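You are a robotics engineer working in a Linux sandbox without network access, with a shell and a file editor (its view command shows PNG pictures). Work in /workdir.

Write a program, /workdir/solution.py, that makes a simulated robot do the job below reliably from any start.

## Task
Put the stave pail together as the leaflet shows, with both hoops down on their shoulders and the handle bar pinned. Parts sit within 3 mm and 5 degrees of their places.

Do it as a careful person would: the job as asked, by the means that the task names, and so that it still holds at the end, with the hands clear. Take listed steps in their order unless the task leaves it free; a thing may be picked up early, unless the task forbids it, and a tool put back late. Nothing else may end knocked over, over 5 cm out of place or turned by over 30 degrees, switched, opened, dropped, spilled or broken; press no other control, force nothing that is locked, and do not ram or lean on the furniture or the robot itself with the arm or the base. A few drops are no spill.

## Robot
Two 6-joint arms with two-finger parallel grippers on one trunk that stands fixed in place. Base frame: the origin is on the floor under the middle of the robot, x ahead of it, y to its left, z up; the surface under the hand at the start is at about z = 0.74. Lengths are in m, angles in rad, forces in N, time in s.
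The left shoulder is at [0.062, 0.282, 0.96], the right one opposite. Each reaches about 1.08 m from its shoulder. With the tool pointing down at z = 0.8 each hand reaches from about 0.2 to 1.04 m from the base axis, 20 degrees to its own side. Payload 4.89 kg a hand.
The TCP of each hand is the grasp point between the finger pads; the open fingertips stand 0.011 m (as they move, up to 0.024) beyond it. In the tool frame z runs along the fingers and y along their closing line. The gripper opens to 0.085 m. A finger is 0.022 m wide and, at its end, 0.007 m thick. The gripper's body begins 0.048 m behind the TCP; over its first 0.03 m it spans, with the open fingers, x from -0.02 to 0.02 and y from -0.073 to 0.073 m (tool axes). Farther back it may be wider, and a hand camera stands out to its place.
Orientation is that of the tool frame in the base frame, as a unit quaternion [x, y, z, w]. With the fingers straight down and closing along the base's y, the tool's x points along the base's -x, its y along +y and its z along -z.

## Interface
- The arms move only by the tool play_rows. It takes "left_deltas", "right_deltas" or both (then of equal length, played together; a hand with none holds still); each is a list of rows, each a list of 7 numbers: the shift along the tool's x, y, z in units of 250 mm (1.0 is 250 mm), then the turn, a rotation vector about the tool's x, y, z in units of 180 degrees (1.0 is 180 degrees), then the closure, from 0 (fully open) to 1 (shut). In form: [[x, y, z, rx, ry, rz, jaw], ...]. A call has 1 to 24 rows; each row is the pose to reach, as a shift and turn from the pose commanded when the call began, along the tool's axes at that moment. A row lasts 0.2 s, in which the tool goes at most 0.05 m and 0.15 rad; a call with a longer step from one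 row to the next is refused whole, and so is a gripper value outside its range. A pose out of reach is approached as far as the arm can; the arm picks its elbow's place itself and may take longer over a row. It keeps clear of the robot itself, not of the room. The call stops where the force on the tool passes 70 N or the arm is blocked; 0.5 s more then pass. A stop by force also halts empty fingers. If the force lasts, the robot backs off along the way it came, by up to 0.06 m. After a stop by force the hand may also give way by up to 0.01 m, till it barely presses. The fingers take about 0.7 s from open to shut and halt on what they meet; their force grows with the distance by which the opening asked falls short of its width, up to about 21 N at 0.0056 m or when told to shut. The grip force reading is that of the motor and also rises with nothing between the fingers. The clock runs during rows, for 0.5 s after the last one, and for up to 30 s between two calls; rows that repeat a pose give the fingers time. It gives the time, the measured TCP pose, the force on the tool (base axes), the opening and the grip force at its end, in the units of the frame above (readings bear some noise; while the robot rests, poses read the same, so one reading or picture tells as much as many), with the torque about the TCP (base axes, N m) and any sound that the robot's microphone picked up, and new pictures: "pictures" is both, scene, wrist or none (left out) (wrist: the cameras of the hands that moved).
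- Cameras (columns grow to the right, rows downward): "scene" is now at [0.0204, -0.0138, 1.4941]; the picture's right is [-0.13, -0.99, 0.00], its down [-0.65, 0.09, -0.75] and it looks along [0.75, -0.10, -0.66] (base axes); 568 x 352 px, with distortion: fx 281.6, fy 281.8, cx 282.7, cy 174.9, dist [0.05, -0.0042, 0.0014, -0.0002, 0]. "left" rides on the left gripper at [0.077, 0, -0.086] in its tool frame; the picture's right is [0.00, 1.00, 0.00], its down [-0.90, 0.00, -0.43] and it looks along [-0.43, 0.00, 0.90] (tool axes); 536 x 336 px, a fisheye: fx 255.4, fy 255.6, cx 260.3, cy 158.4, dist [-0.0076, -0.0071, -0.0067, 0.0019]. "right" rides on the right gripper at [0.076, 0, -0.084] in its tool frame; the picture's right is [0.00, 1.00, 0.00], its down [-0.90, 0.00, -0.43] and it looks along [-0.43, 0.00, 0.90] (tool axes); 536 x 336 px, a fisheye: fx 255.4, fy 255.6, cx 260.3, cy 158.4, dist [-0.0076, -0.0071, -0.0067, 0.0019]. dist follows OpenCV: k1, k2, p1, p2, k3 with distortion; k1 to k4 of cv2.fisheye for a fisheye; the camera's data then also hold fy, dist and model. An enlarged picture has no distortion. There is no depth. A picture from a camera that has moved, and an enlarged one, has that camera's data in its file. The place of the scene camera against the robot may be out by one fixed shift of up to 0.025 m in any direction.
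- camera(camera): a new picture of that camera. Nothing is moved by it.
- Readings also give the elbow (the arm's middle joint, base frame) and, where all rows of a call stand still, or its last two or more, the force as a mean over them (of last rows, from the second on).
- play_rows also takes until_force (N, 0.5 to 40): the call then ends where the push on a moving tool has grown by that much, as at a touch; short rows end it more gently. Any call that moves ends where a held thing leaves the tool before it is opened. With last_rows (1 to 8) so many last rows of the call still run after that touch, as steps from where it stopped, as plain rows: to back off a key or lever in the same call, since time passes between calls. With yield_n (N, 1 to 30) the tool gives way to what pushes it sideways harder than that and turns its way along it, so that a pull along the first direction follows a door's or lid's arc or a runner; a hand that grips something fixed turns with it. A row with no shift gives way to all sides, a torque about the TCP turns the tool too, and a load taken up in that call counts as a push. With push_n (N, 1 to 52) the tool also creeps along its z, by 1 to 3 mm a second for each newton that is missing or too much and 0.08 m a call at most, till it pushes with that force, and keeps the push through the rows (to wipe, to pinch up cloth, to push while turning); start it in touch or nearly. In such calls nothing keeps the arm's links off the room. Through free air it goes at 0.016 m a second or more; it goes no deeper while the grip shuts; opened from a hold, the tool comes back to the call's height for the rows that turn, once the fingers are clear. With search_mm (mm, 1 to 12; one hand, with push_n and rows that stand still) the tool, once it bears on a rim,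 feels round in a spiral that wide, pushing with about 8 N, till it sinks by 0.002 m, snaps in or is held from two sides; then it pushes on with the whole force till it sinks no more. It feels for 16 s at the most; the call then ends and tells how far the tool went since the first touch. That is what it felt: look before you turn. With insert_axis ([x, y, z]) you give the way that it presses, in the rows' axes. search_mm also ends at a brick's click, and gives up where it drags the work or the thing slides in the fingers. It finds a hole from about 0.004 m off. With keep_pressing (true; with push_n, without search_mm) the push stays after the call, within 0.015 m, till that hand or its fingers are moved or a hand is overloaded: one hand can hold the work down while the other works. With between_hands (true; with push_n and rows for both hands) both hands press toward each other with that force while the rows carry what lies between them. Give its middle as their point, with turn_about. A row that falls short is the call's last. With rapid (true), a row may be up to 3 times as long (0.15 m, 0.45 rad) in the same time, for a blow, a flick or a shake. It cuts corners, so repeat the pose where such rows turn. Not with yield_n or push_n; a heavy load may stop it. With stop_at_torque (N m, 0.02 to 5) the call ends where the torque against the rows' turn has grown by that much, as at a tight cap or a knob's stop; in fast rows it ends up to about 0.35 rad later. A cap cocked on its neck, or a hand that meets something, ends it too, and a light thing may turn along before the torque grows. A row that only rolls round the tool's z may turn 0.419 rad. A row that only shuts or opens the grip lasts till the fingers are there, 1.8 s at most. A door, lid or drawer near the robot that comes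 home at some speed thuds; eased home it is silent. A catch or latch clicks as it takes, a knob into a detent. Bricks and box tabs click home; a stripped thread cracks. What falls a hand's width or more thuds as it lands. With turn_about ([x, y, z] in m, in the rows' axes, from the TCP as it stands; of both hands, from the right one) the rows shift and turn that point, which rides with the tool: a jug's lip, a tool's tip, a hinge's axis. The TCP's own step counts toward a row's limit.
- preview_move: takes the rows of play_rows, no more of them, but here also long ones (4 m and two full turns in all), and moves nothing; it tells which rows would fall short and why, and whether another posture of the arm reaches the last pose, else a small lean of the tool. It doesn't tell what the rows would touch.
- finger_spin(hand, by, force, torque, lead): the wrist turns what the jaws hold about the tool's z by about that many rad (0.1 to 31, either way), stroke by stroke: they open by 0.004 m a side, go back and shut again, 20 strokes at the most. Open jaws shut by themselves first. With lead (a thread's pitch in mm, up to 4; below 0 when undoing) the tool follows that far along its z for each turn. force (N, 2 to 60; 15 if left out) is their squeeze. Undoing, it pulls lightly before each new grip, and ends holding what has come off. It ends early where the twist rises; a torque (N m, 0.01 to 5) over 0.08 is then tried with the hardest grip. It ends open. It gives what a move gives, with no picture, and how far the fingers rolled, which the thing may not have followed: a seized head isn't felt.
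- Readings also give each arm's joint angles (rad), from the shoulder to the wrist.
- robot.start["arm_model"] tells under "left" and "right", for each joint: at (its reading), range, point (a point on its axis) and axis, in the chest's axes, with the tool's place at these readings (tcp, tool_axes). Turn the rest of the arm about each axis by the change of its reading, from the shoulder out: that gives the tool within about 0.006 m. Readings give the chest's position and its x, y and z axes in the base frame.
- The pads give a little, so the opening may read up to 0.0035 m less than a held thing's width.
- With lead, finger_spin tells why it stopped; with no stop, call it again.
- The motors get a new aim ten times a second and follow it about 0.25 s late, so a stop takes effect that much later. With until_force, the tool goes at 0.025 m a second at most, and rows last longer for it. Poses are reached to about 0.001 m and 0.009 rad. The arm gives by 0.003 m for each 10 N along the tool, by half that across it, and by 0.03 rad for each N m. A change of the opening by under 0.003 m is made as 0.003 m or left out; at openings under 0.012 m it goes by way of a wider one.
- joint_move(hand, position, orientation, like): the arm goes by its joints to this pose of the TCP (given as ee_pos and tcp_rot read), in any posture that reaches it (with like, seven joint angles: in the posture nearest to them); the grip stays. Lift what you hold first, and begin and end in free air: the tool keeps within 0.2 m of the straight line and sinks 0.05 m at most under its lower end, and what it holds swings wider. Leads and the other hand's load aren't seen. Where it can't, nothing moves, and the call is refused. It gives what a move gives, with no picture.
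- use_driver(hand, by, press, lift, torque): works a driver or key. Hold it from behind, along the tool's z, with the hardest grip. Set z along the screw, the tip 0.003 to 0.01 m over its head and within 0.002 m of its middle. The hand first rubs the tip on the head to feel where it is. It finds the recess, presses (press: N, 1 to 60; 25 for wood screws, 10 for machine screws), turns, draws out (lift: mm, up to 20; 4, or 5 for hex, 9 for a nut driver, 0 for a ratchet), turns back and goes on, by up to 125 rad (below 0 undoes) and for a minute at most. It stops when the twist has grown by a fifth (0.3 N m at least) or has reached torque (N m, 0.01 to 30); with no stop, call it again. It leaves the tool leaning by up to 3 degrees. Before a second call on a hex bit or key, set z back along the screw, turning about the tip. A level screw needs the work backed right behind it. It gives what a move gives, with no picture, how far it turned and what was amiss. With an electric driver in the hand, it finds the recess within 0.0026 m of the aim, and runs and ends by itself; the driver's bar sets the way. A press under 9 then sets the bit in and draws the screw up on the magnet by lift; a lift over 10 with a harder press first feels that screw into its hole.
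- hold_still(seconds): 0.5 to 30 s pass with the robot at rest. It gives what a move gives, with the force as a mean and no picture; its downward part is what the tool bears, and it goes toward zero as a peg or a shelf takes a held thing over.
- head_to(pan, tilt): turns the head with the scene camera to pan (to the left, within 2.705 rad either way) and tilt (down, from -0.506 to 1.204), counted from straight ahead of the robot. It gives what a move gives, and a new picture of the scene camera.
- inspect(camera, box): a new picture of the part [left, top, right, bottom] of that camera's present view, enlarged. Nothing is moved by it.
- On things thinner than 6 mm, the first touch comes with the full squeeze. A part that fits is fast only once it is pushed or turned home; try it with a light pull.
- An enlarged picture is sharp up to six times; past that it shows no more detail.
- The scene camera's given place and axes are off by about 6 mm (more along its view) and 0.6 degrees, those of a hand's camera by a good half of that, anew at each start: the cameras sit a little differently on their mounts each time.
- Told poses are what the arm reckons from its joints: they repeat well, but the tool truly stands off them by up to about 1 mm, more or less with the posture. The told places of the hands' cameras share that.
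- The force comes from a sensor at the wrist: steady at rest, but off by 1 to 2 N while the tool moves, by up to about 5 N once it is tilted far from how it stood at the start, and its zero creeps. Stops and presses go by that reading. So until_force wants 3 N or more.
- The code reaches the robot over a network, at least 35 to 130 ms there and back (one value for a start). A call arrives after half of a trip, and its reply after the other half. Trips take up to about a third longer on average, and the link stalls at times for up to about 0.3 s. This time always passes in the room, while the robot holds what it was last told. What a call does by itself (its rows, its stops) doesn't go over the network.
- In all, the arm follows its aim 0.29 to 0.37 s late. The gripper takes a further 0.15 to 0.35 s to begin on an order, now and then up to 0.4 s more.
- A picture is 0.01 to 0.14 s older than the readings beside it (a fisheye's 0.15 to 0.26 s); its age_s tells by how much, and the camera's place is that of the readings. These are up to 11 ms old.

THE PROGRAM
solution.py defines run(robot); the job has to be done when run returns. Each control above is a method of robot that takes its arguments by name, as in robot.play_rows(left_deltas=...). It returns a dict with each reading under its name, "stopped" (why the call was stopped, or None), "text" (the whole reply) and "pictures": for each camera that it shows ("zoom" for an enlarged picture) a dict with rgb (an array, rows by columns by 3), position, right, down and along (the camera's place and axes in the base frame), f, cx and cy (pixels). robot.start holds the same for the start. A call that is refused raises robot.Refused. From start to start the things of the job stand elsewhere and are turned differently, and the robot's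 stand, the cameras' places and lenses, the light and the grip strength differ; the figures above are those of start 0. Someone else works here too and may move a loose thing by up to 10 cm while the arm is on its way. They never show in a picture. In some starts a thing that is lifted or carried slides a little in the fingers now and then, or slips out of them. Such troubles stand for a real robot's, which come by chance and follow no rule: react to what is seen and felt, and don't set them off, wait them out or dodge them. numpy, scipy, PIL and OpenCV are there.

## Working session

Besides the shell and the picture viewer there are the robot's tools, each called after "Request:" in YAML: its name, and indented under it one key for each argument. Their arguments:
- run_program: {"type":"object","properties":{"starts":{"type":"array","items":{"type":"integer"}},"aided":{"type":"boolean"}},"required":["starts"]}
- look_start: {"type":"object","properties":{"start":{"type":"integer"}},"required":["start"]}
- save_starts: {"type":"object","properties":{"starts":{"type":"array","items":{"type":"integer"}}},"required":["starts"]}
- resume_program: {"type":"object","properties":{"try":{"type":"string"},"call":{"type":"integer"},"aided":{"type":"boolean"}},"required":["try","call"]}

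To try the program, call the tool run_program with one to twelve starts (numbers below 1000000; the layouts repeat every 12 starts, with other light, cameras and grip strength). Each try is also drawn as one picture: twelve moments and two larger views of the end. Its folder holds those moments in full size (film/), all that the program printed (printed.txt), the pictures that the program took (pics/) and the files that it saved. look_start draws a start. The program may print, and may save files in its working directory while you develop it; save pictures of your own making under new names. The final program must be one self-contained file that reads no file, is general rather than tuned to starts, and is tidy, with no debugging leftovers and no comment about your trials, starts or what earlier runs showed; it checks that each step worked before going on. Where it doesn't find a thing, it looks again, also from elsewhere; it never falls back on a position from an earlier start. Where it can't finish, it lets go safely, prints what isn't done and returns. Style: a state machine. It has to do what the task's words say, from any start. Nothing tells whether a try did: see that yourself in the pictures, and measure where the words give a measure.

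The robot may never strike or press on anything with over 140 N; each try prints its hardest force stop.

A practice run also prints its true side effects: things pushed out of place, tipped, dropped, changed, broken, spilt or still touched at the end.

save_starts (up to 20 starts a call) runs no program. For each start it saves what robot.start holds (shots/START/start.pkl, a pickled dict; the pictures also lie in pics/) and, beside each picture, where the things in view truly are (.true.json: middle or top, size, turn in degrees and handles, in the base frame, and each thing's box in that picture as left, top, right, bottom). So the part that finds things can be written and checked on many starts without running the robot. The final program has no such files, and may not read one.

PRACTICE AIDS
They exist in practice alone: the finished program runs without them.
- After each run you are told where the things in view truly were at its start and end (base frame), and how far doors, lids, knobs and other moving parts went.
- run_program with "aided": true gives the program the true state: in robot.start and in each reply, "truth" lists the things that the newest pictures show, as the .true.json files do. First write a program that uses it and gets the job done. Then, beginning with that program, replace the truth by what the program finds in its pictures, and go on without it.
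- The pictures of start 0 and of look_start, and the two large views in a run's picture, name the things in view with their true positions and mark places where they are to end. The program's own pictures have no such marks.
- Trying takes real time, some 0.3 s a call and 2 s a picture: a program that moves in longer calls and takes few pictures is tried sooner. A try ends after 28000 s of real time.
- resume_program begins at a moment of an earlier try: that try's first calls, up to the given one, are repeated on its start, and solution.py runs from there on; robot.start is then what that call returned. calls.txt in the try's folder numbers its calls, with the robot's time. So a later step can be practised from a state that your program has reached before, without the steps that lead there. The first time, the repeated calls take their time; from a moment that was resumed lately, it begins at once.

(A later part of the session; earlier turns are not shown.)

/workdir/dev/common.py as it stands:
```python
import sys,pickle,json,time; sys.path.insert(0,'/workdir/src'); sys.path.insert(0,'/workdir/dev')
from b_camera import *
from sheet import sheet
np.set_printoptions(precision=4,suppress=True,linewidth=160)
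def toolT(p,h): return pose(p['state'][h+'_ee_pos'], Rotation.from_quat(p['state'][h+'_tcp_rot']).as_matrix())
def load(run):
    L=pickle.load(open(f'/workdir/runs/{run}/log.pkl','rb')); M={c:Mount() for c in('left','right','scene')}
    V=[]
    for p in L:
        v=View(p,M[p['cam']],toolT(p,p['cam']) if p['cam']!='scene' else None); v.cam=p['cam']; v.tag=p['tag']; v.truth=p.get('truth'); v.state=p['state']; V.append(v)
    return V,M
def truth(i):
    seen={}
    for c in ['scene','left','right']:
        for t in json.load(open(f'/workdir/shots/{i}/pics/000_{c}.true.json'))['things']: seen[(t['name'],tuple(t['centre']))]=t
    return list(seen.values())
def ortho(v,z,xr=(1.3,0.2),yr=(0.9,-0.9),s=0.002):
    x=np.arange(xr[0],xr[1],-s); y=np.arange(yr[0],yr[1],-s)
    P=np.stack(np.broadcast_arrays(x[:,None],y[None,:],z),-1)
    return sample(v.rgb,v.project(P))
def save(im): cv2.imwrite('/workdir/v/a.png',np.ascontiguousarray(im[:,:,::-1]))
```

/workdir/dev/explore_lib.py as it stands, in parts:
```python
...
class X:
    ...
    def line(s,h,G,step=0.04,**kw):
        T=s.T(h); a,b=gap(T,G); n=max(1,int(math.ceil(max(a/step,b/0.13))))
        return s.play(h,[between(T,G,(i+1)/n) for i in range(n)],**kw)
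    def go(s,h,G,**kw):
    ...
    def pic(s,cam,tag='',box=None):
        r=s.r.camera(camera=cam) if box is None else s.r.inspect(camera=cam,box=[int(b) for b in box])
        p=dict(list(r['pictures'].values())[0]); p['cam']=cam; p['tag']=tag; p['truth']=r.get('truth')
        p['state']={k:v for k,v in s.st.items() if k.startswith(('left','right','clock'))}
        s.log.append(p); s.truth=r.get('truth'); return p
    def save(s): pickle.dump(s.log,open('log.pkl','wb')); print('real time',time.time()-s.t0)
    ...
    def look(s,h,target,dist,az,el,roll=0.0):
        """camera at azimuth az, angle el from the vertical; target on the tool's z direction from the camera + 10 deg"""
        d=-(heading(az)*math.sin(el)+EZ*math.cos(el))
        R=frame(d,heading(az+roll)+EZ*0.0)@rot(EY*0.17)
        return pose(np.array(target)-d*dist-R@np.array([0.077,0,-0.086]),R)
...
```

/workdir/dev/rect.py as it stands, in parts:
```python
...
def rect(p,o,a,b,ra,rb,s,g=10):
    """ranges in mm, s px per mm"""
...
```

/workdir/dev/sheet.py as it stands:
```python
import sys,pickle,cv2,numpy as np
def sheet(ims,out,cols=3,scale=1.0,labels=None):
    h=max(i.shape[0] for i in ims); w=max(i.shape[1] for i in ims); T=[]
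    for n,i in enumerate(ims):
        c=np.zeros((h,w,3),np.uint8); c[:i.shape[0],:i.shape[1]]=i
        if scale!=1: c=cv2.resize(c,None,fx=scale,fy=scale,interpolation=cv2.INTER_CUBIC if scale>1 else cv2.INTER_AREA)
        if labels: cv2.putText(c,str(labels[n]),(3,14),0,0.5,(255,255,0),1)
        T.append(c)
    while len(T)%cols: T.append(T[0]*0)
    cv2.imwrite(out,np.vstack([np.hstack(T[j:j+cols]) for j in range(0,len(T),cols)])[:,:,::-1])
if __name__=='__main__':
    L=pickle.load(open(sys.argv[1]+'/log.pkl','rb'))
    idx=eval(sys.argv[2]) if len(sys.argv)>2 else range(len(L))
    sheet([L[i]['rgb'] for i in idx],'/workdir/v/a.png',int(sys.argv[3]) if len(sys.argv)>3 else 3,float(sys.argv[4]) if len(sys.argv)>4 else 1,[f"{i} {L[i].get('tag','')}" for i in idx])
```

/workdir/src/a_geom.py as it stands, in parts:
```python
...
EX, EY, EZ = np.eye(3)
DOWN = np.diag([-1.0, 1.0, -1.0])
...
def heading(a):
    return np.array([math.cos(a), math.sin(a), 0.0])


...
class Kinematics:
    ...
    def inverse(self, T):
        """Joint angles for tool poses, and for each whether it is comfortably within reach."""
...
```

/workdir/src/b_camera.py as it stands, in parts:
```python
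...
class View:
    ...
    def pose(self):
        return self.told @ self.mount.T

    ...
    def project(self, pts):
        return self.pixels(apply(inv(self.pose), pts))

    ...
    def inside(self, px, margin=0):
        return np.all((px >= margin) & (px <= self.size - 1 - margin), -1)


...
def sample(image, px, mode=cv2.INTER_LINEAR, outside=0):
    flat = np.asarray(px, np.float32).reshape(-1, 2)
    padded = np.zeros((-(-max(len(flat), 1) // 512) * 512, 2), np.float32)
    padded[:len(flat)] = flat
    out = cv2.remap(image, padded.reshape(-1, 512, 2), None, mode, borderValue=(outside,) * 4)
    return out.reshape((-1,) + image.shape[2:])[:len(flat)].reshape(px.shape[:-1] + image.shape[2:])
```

View /workdir/v/a.png

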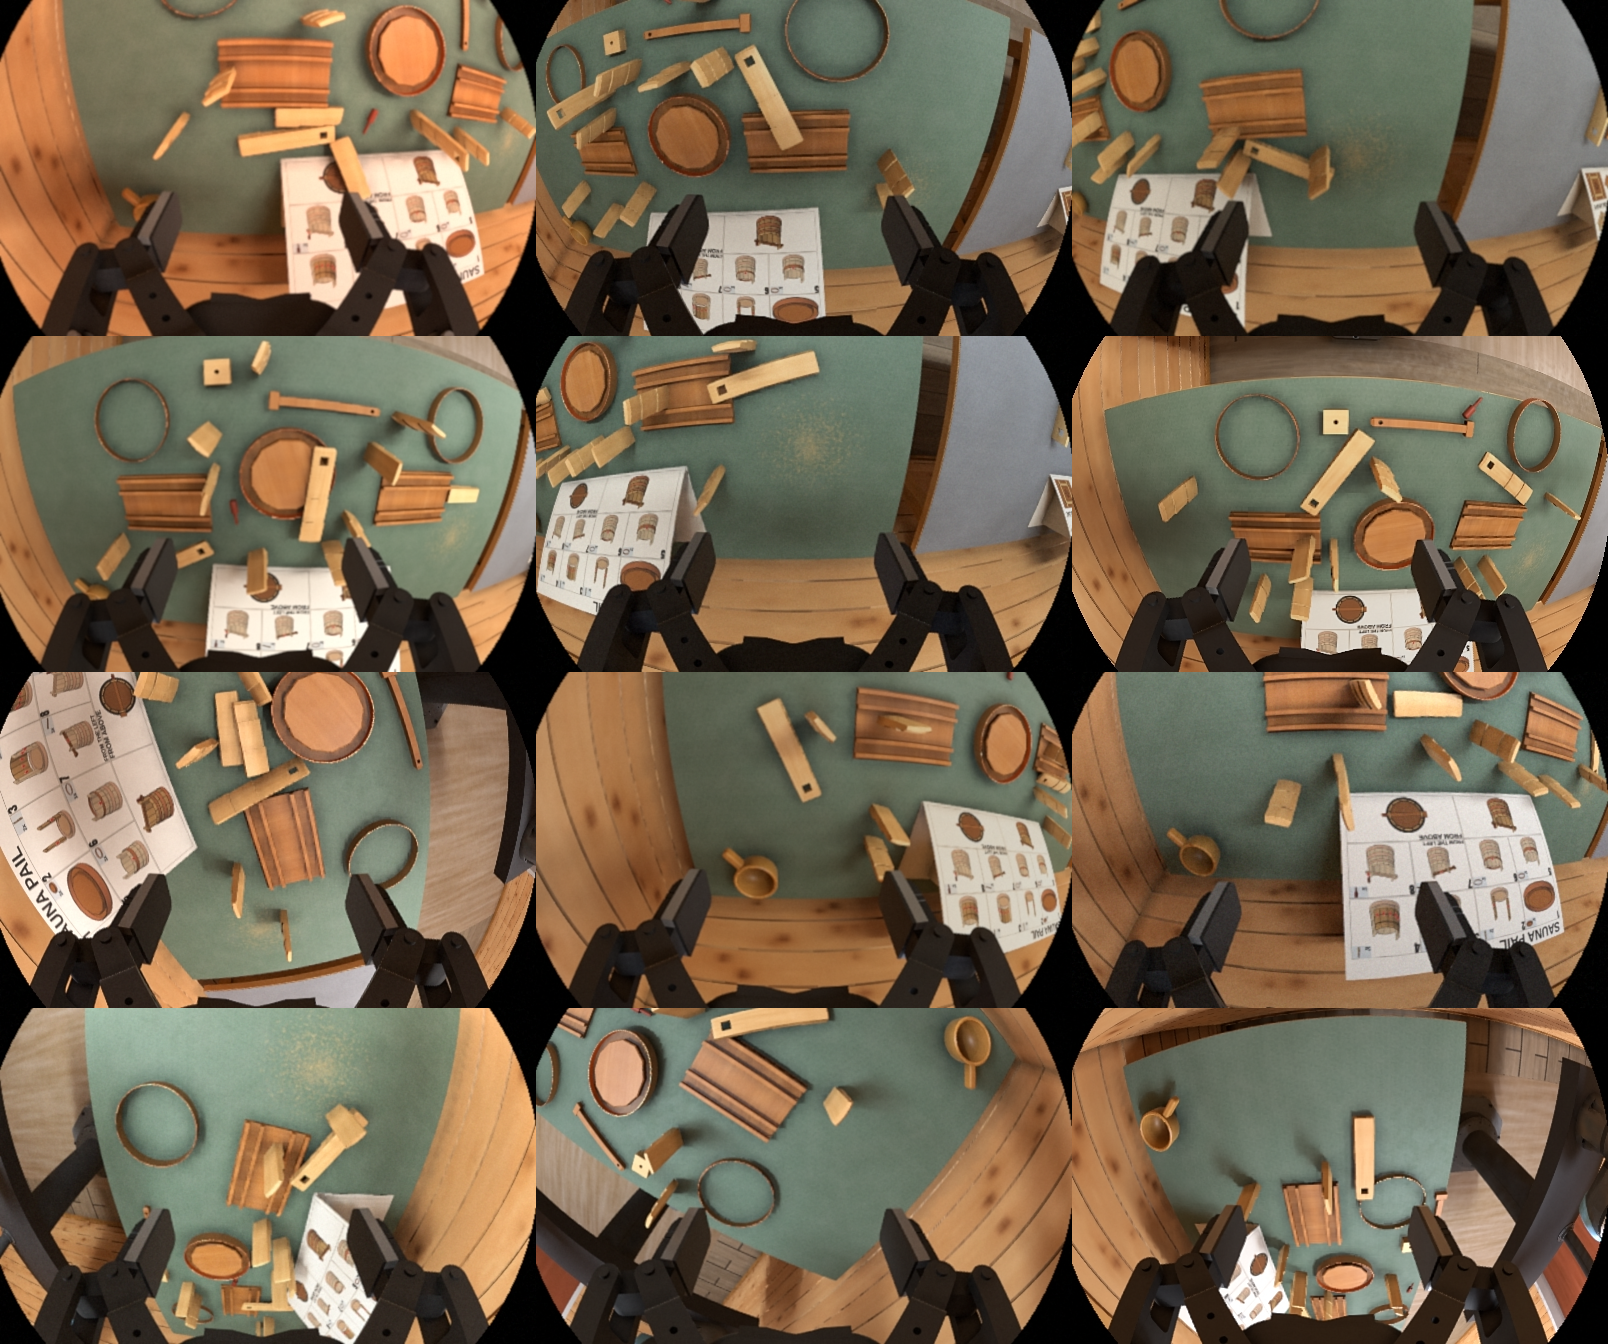

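```bash
cd /workdir; cat > dev/colstat.py <<'EOF'
import sys; sys.path.insert(0,'/workdir/dev')
from common import *
def chroma(rgb):
    l=np.log(rgb.astype(np.float32)+6); return np.stack([l[...,0]-l[...,1],l[...,1]-l[...,2],l.mean(-1)],-1)
ims=[]
for i in range(12):
    V,M=load(f'006_start{i}'); T=truth(i)
    for cam in('left','right'):
        P=[];B=[];G=[];LY=[np.ones((1,3))];H=[np.ones((1,3))]
        for v in V:
            if v.cam!=cam: continue
            rgb=cv2.GaussianBlur(v.rgb,(0,0),0.8); c=chroma(rgb)
            g=(c[...,0]<0.08)&(c[...,1]>0.0)&(c[...,2]>4)&(c[...,2]<5.2)&(c[...,1]-c[...,0]>0.12)
            g0=np.median(rgb[g],0); w=rgb.astype(np.float32)*(np.array([100,122,106])/g0)
            G.append(w[g][::200])
            for t in T:
                pts=None
                if 'stave' in t['name'] and t['tilt']==0: pts=np.array(t['centre'])+np.outer(np.linspace(-0.04,0.04,9),EZ); L=P
                elif 'stave' in t['name'] and t['tilt']>80: pts=np.array([t['centre']]*9)+np.random.randn(9,3)*0.002; L=LY
                elif 'bottom' in t['name']: pts=np.array(t['centre'])+np.c_[np.random.uniform(-0.035,0.035,(30,2)),np.zeros(30)]; L=B
                if pts is None: continue
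                px=v.project(pts); ok=v.inside(px,5)&(px[:,1]<190)&(abs(px[:,0]-268)<200)
                if ok.any(): L.append(sample(w,px[ok]))
        P,B,G,LY=[np.vstack(a) for a in(P,B,G,LY)]
        im=np.zeros((200,240,3),np.uint8)
        for t in (0.25,0.5,0.75,1): cv2.line(im,(int(t*220),0),(int(t*220),220),(80,80,80))
        for t in (100,200): cv2.line(im,(0,int(200-t*0.7)),(260,int(200-t*0.7)),(80,80,80))
        for a,col in((B,(255,60,60)),(P,(255,255,0)),(LY,(0,255,255))):
            for q in a: cv2.circle(im,(int((q[1]-q[2])/max(q[0]-q[2],1)*220),int(200-q[0]*0.7)),0,col,-1)
        ims.append(im)
sheet(ims,'v/a.png',6)
EOF
python3 dev/colstat.py
```

```text
(no output)
```

View /workdir/v/a.png

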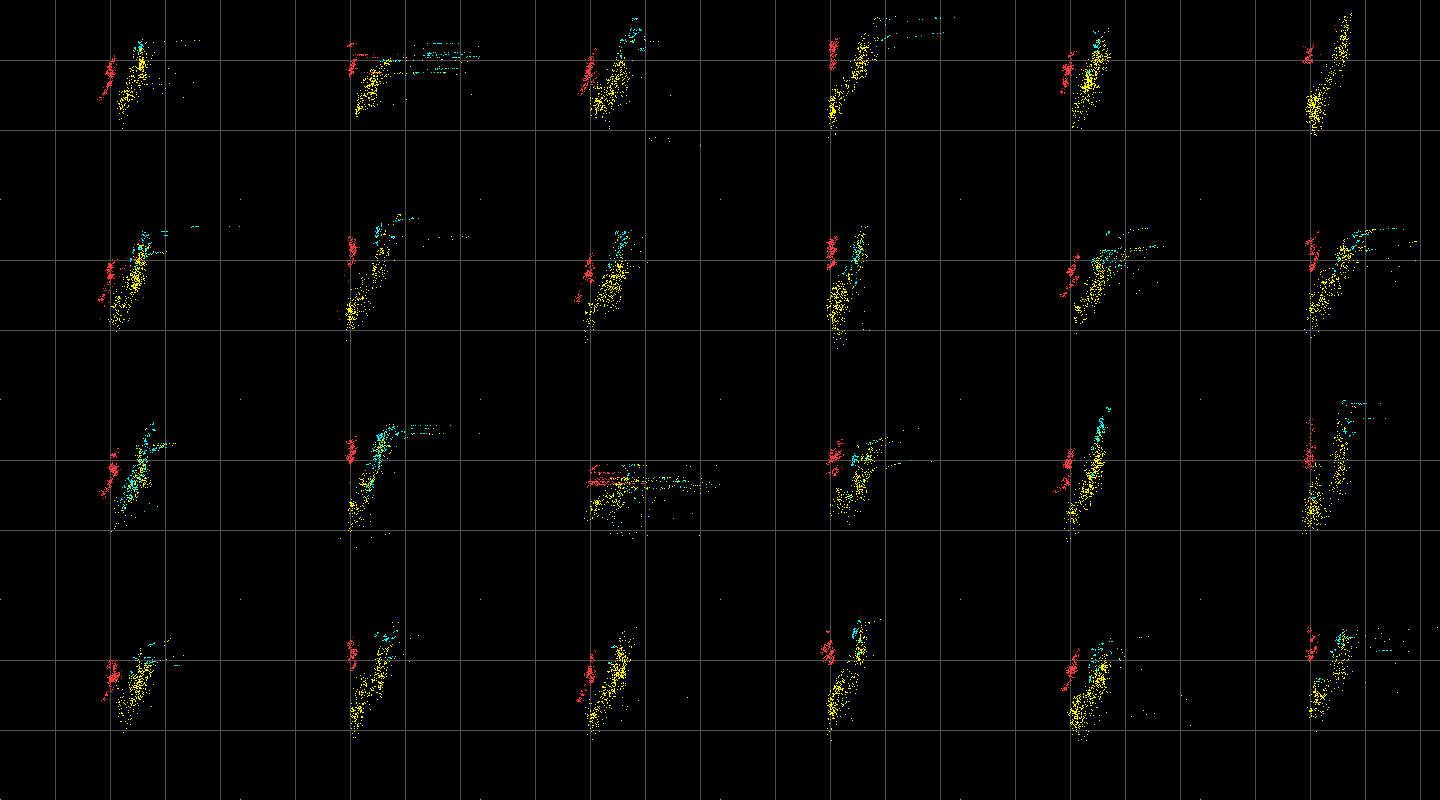

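```bash
cd /workdir
cat > solution.py <<'EOF'
import sys,os
sys.path.insert(0,'/workdir/dev')
from explore_lib import *
def run(robot):
    x=X(robot)
    def shots(h,P,tag,rad,views,dist=0.27):
        for az,el in views:
            G=x.look(h,P,dist,az,el)
            if not x.k[h].inverse(G)[1][0]: continue
            x.go(h,G)
            p=x.pic(h,tag+'_full'); u,v=px(p,P); half=rad/dist*255
            u=np.clip(u,half,536-half); v=np.clip(v,half,336-half)
            x.pic(h,tag,[u-half,v-half,u+half,v+half])
    x.go('right',pose([0.4,-0.4,1.15],DOWN))
    A=[(3.14,0.0),(3.14,0.6),(1.9,0.6),(4.4,0.3)]
    shots('left',[0.689,0.017,0.755],'bottom',0.10,A+[(0.7,0.2)],0.3)
    shots('left',[0.527,0.04,0.747],'bar',0.11,A)
    shots('left',[0.80,0.04,0.747],'pin',0.04,[(3.14,0.0),(3.14,0.3),(2.0,0.2)],0.32)
    shots('left',[0.579,0.304,0.752],'wide',0.10,A)
    shots('left',[0.755,0.27,0.75],'rack',0.12,A,0.32)
    x.go('left',pose([0.4,0.4,1.15],DOWN))
    shots('right',[0.578,-0.296,0.747],'narrow',0.10,[(3.14,0.0),(3.14,0.6),(1.9,0.3),(4.4,0.3)],0.3)
    shots('right',[0.53,-0.095,0.75],'block',0.05,[(3.14,0.0),(3.14,0.6),(1.9,0.3)],0.3)
    shots('right',[0.689,0.017,0.755],'bottom',0.10,[(3.14,0.0),(3.14,0.6),(1.9,0.3),(4.4,0.5)],0.3)
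    x.save()
EOF
```

```text
(no output)
```

Request:
run_program:
  starts: [10]
  aided: true

```text
start 10: the program ran to its end; ended at 110 s after 93 calls; force stops 0; side effects: none; picture: runs/007_start10/film.png
truly, at the start (base frame, m): pail bottom middle [0.689, 0.017, 0.754], turned -92.0 degrees; short stave middle [0.515, -0.171, 0.8], turned 173.0 degrees; short stave middle [0.846, -0.074, 0.8], turned 134.0 degrees; short stave middle [0.626, -0.144, 0.8], turned -139.0 degrees; long stave middle [0.891, -0.195, 0.755], turned -139.0 degrees; short stave middle [0.878, -0.003, 0.8], turned -44.0 degrees; short stave middle [0.831, -0.351, 0.8], turned -1.0 degrees; short stave middle [0.908, 0.351, 0.8], turned 24.0 degrees; short stave middle [0.858, 0.421, 0.8], turned 76.0 degrees; short stave middle [0.883, 0.294, 0.8], turned -20.0 degrees; long stave middle [0.874, 0.073, 0.829], turned 54.0 degrees; short stave middle [0.875, 0.186, 0.8], turned -102.0 degrees; short stave middle [0.813, 0.122, 0.8], turned 8.0 degrees; wide hoop middle [0.579, 0.304, 0.752], turned -4.0 degrees; narrow hoop middle [0.578, -0.296, 0.747], turned 176.0 degrees; handle bar middle [0.527, 0.04, 0.747], turned -112.0 degrees
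truly, at the end (base frame, m): pail bottom middle [0.689, 0.017, 0.754], turned -92.0 degrees; short stave middle [0.515, -0.171, 0.8], turned 173.0 degrees; short stave middle [0.846, -0.074, 0.8], turned 134.0 degrees; short stave middle [0.626, -0.144, 0.8], turned -139.0 degrees; long stave middle [0.891, -0.195, 0.755], turned -139.0 degrees; short stave middle [0.878, -0.003, 0.8], turned -44.0 degrees; short stave middle [0.831, -0.351, 0.8], turned -1.0 degrees; short stave middle [0.908, 0.351, 0.8], turned 24.0 degrees; short stave middle [0.858, 0.421, 0.8], turned 76.0 degrees; short stave middle [0.883, 0.294, 0.8], turned -20.0 degrees; long stave middle [0.874, 0.073, 0.829], turned 54.0 degrees; short stave middle [0.875, 0.186, 0.8], turned -102.0 degrees; short stave middle [0.813, 0.122, 0.8], turned 8.0 degrees; wide hoop middle [0.579, 0.304, 0.752], turned -4.0 degrees; narrow hoop middle [0.578, -0.296, 0.747], turned 176.0 degrees; handle bar middle [0.527, 0.04, 0.747], turned -112.0 degrees
real time 102.5857663154602
```

```bash
cd /workdir; python3 - <<'EOF'
import sys; sys.path.insert(0,'/workdir/dev')
from common import *
V,M=load('007_start10'); print([(i,v.tag) for i,v in enumerate(V) if 'full' not in v.tag])
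EOF
python3 dev/sheet.py runs/007_start10 "[3,11,13,19,27,37]" 3 1
```

```text
[(1, 'bottom'), (3, 'bottom'), (5, 'bottom'), (7, 'bottom'), (9, 'bottom'), (11, 'bar'), (13, 'bar'), (15, 'bar'), (17, 'bar'), (19, 'pin'), (21, 'pin'), (23, 'wide'), (25, 'wide'), (27, 'wide'), (29, 'wide'), (31, 'rack'), (33, 'rack'), (35, 'rack'), (37, 'rack'), (39, 'narrow'), (41, 'narrow'), (43, 'narrow'), (45, 'narrow'), (47, 'block'), (49, 'block'), (51, 'block'), (53, 'bottom'), (55, 'bottom'), (57, 'bottom'), (59, 'bottom')]
```

View /workdir/v/a.png

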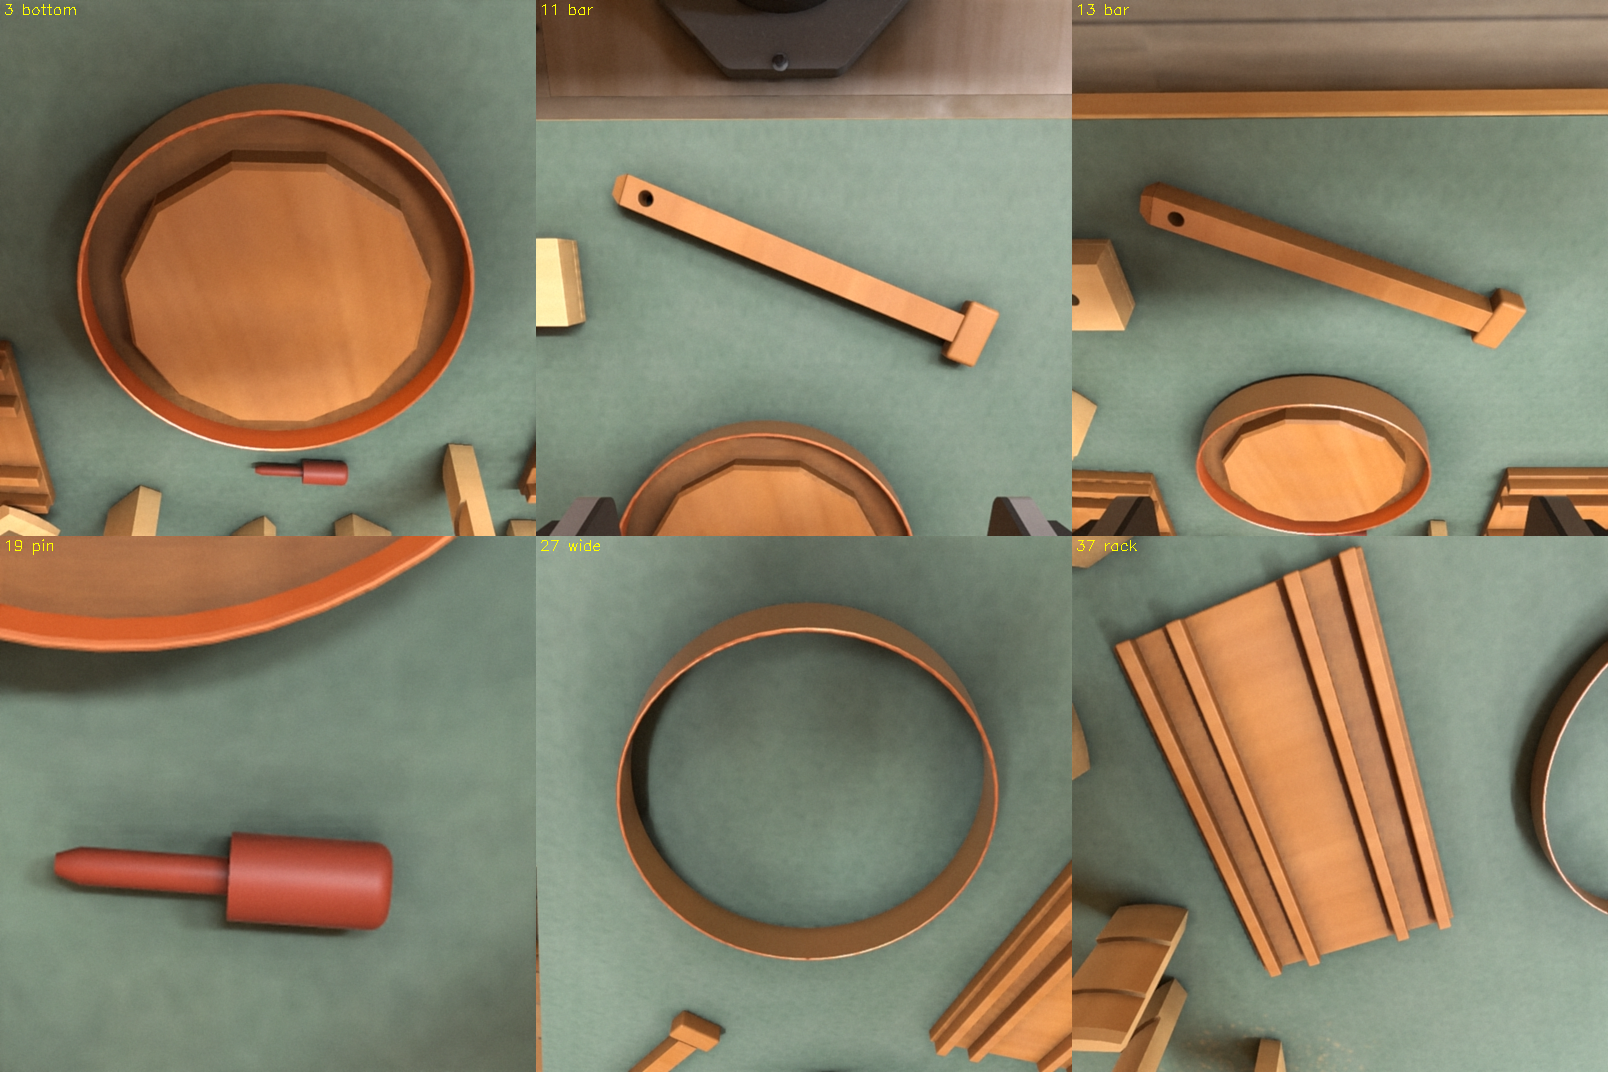

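```bash
cd /workdir; python3 - <<'EOF'
import sys; sys.path.insert(0,'/workdir/dev')
from rect import *
L=pickle.load(open('runs/007_start10/log.pkl','rb'))
a=math.radians(-112)
bar=rect(L[11],np.array([0.527,0.04,0.754]),heading(a),heading(a-math.pi/2),(-105,105),(-22,22),7,5)
pin=rect(L[19],np.array([0.80,0.04,0.746]),EY,EX,(-35,35),(-15,15),10,5)
blk=rect(L[47],np.array([0.53,-0.095,0.764]),EY,EX,(-30,30),(-30,30),5,5)
rack=rect(L[31],np.array([0.755,0.27,0.758]),EY,EX,(-110,110),(-70,70),3,10)
bot=rect(L[1],np.array([0.689,0.017,0.760]),EY,EX,(-90,90),(-20,90),4,10)
W=1470
def row(*a):
    h=max(i.shape[0] for i in a); r=np.zeros((h,W,3),np.uint8); x=0
    for i in a: r[:i.shape[0],x:x+i.shape[1]]=i[:,:W-x]; x+=i.shape[1]
    return r
cv2.imwrite('v/a.png',np.vstack([row(bar),row(pin,blk),row(rack,bot)])[:,:,::-1])
EOF
```

```text
(no output)
```

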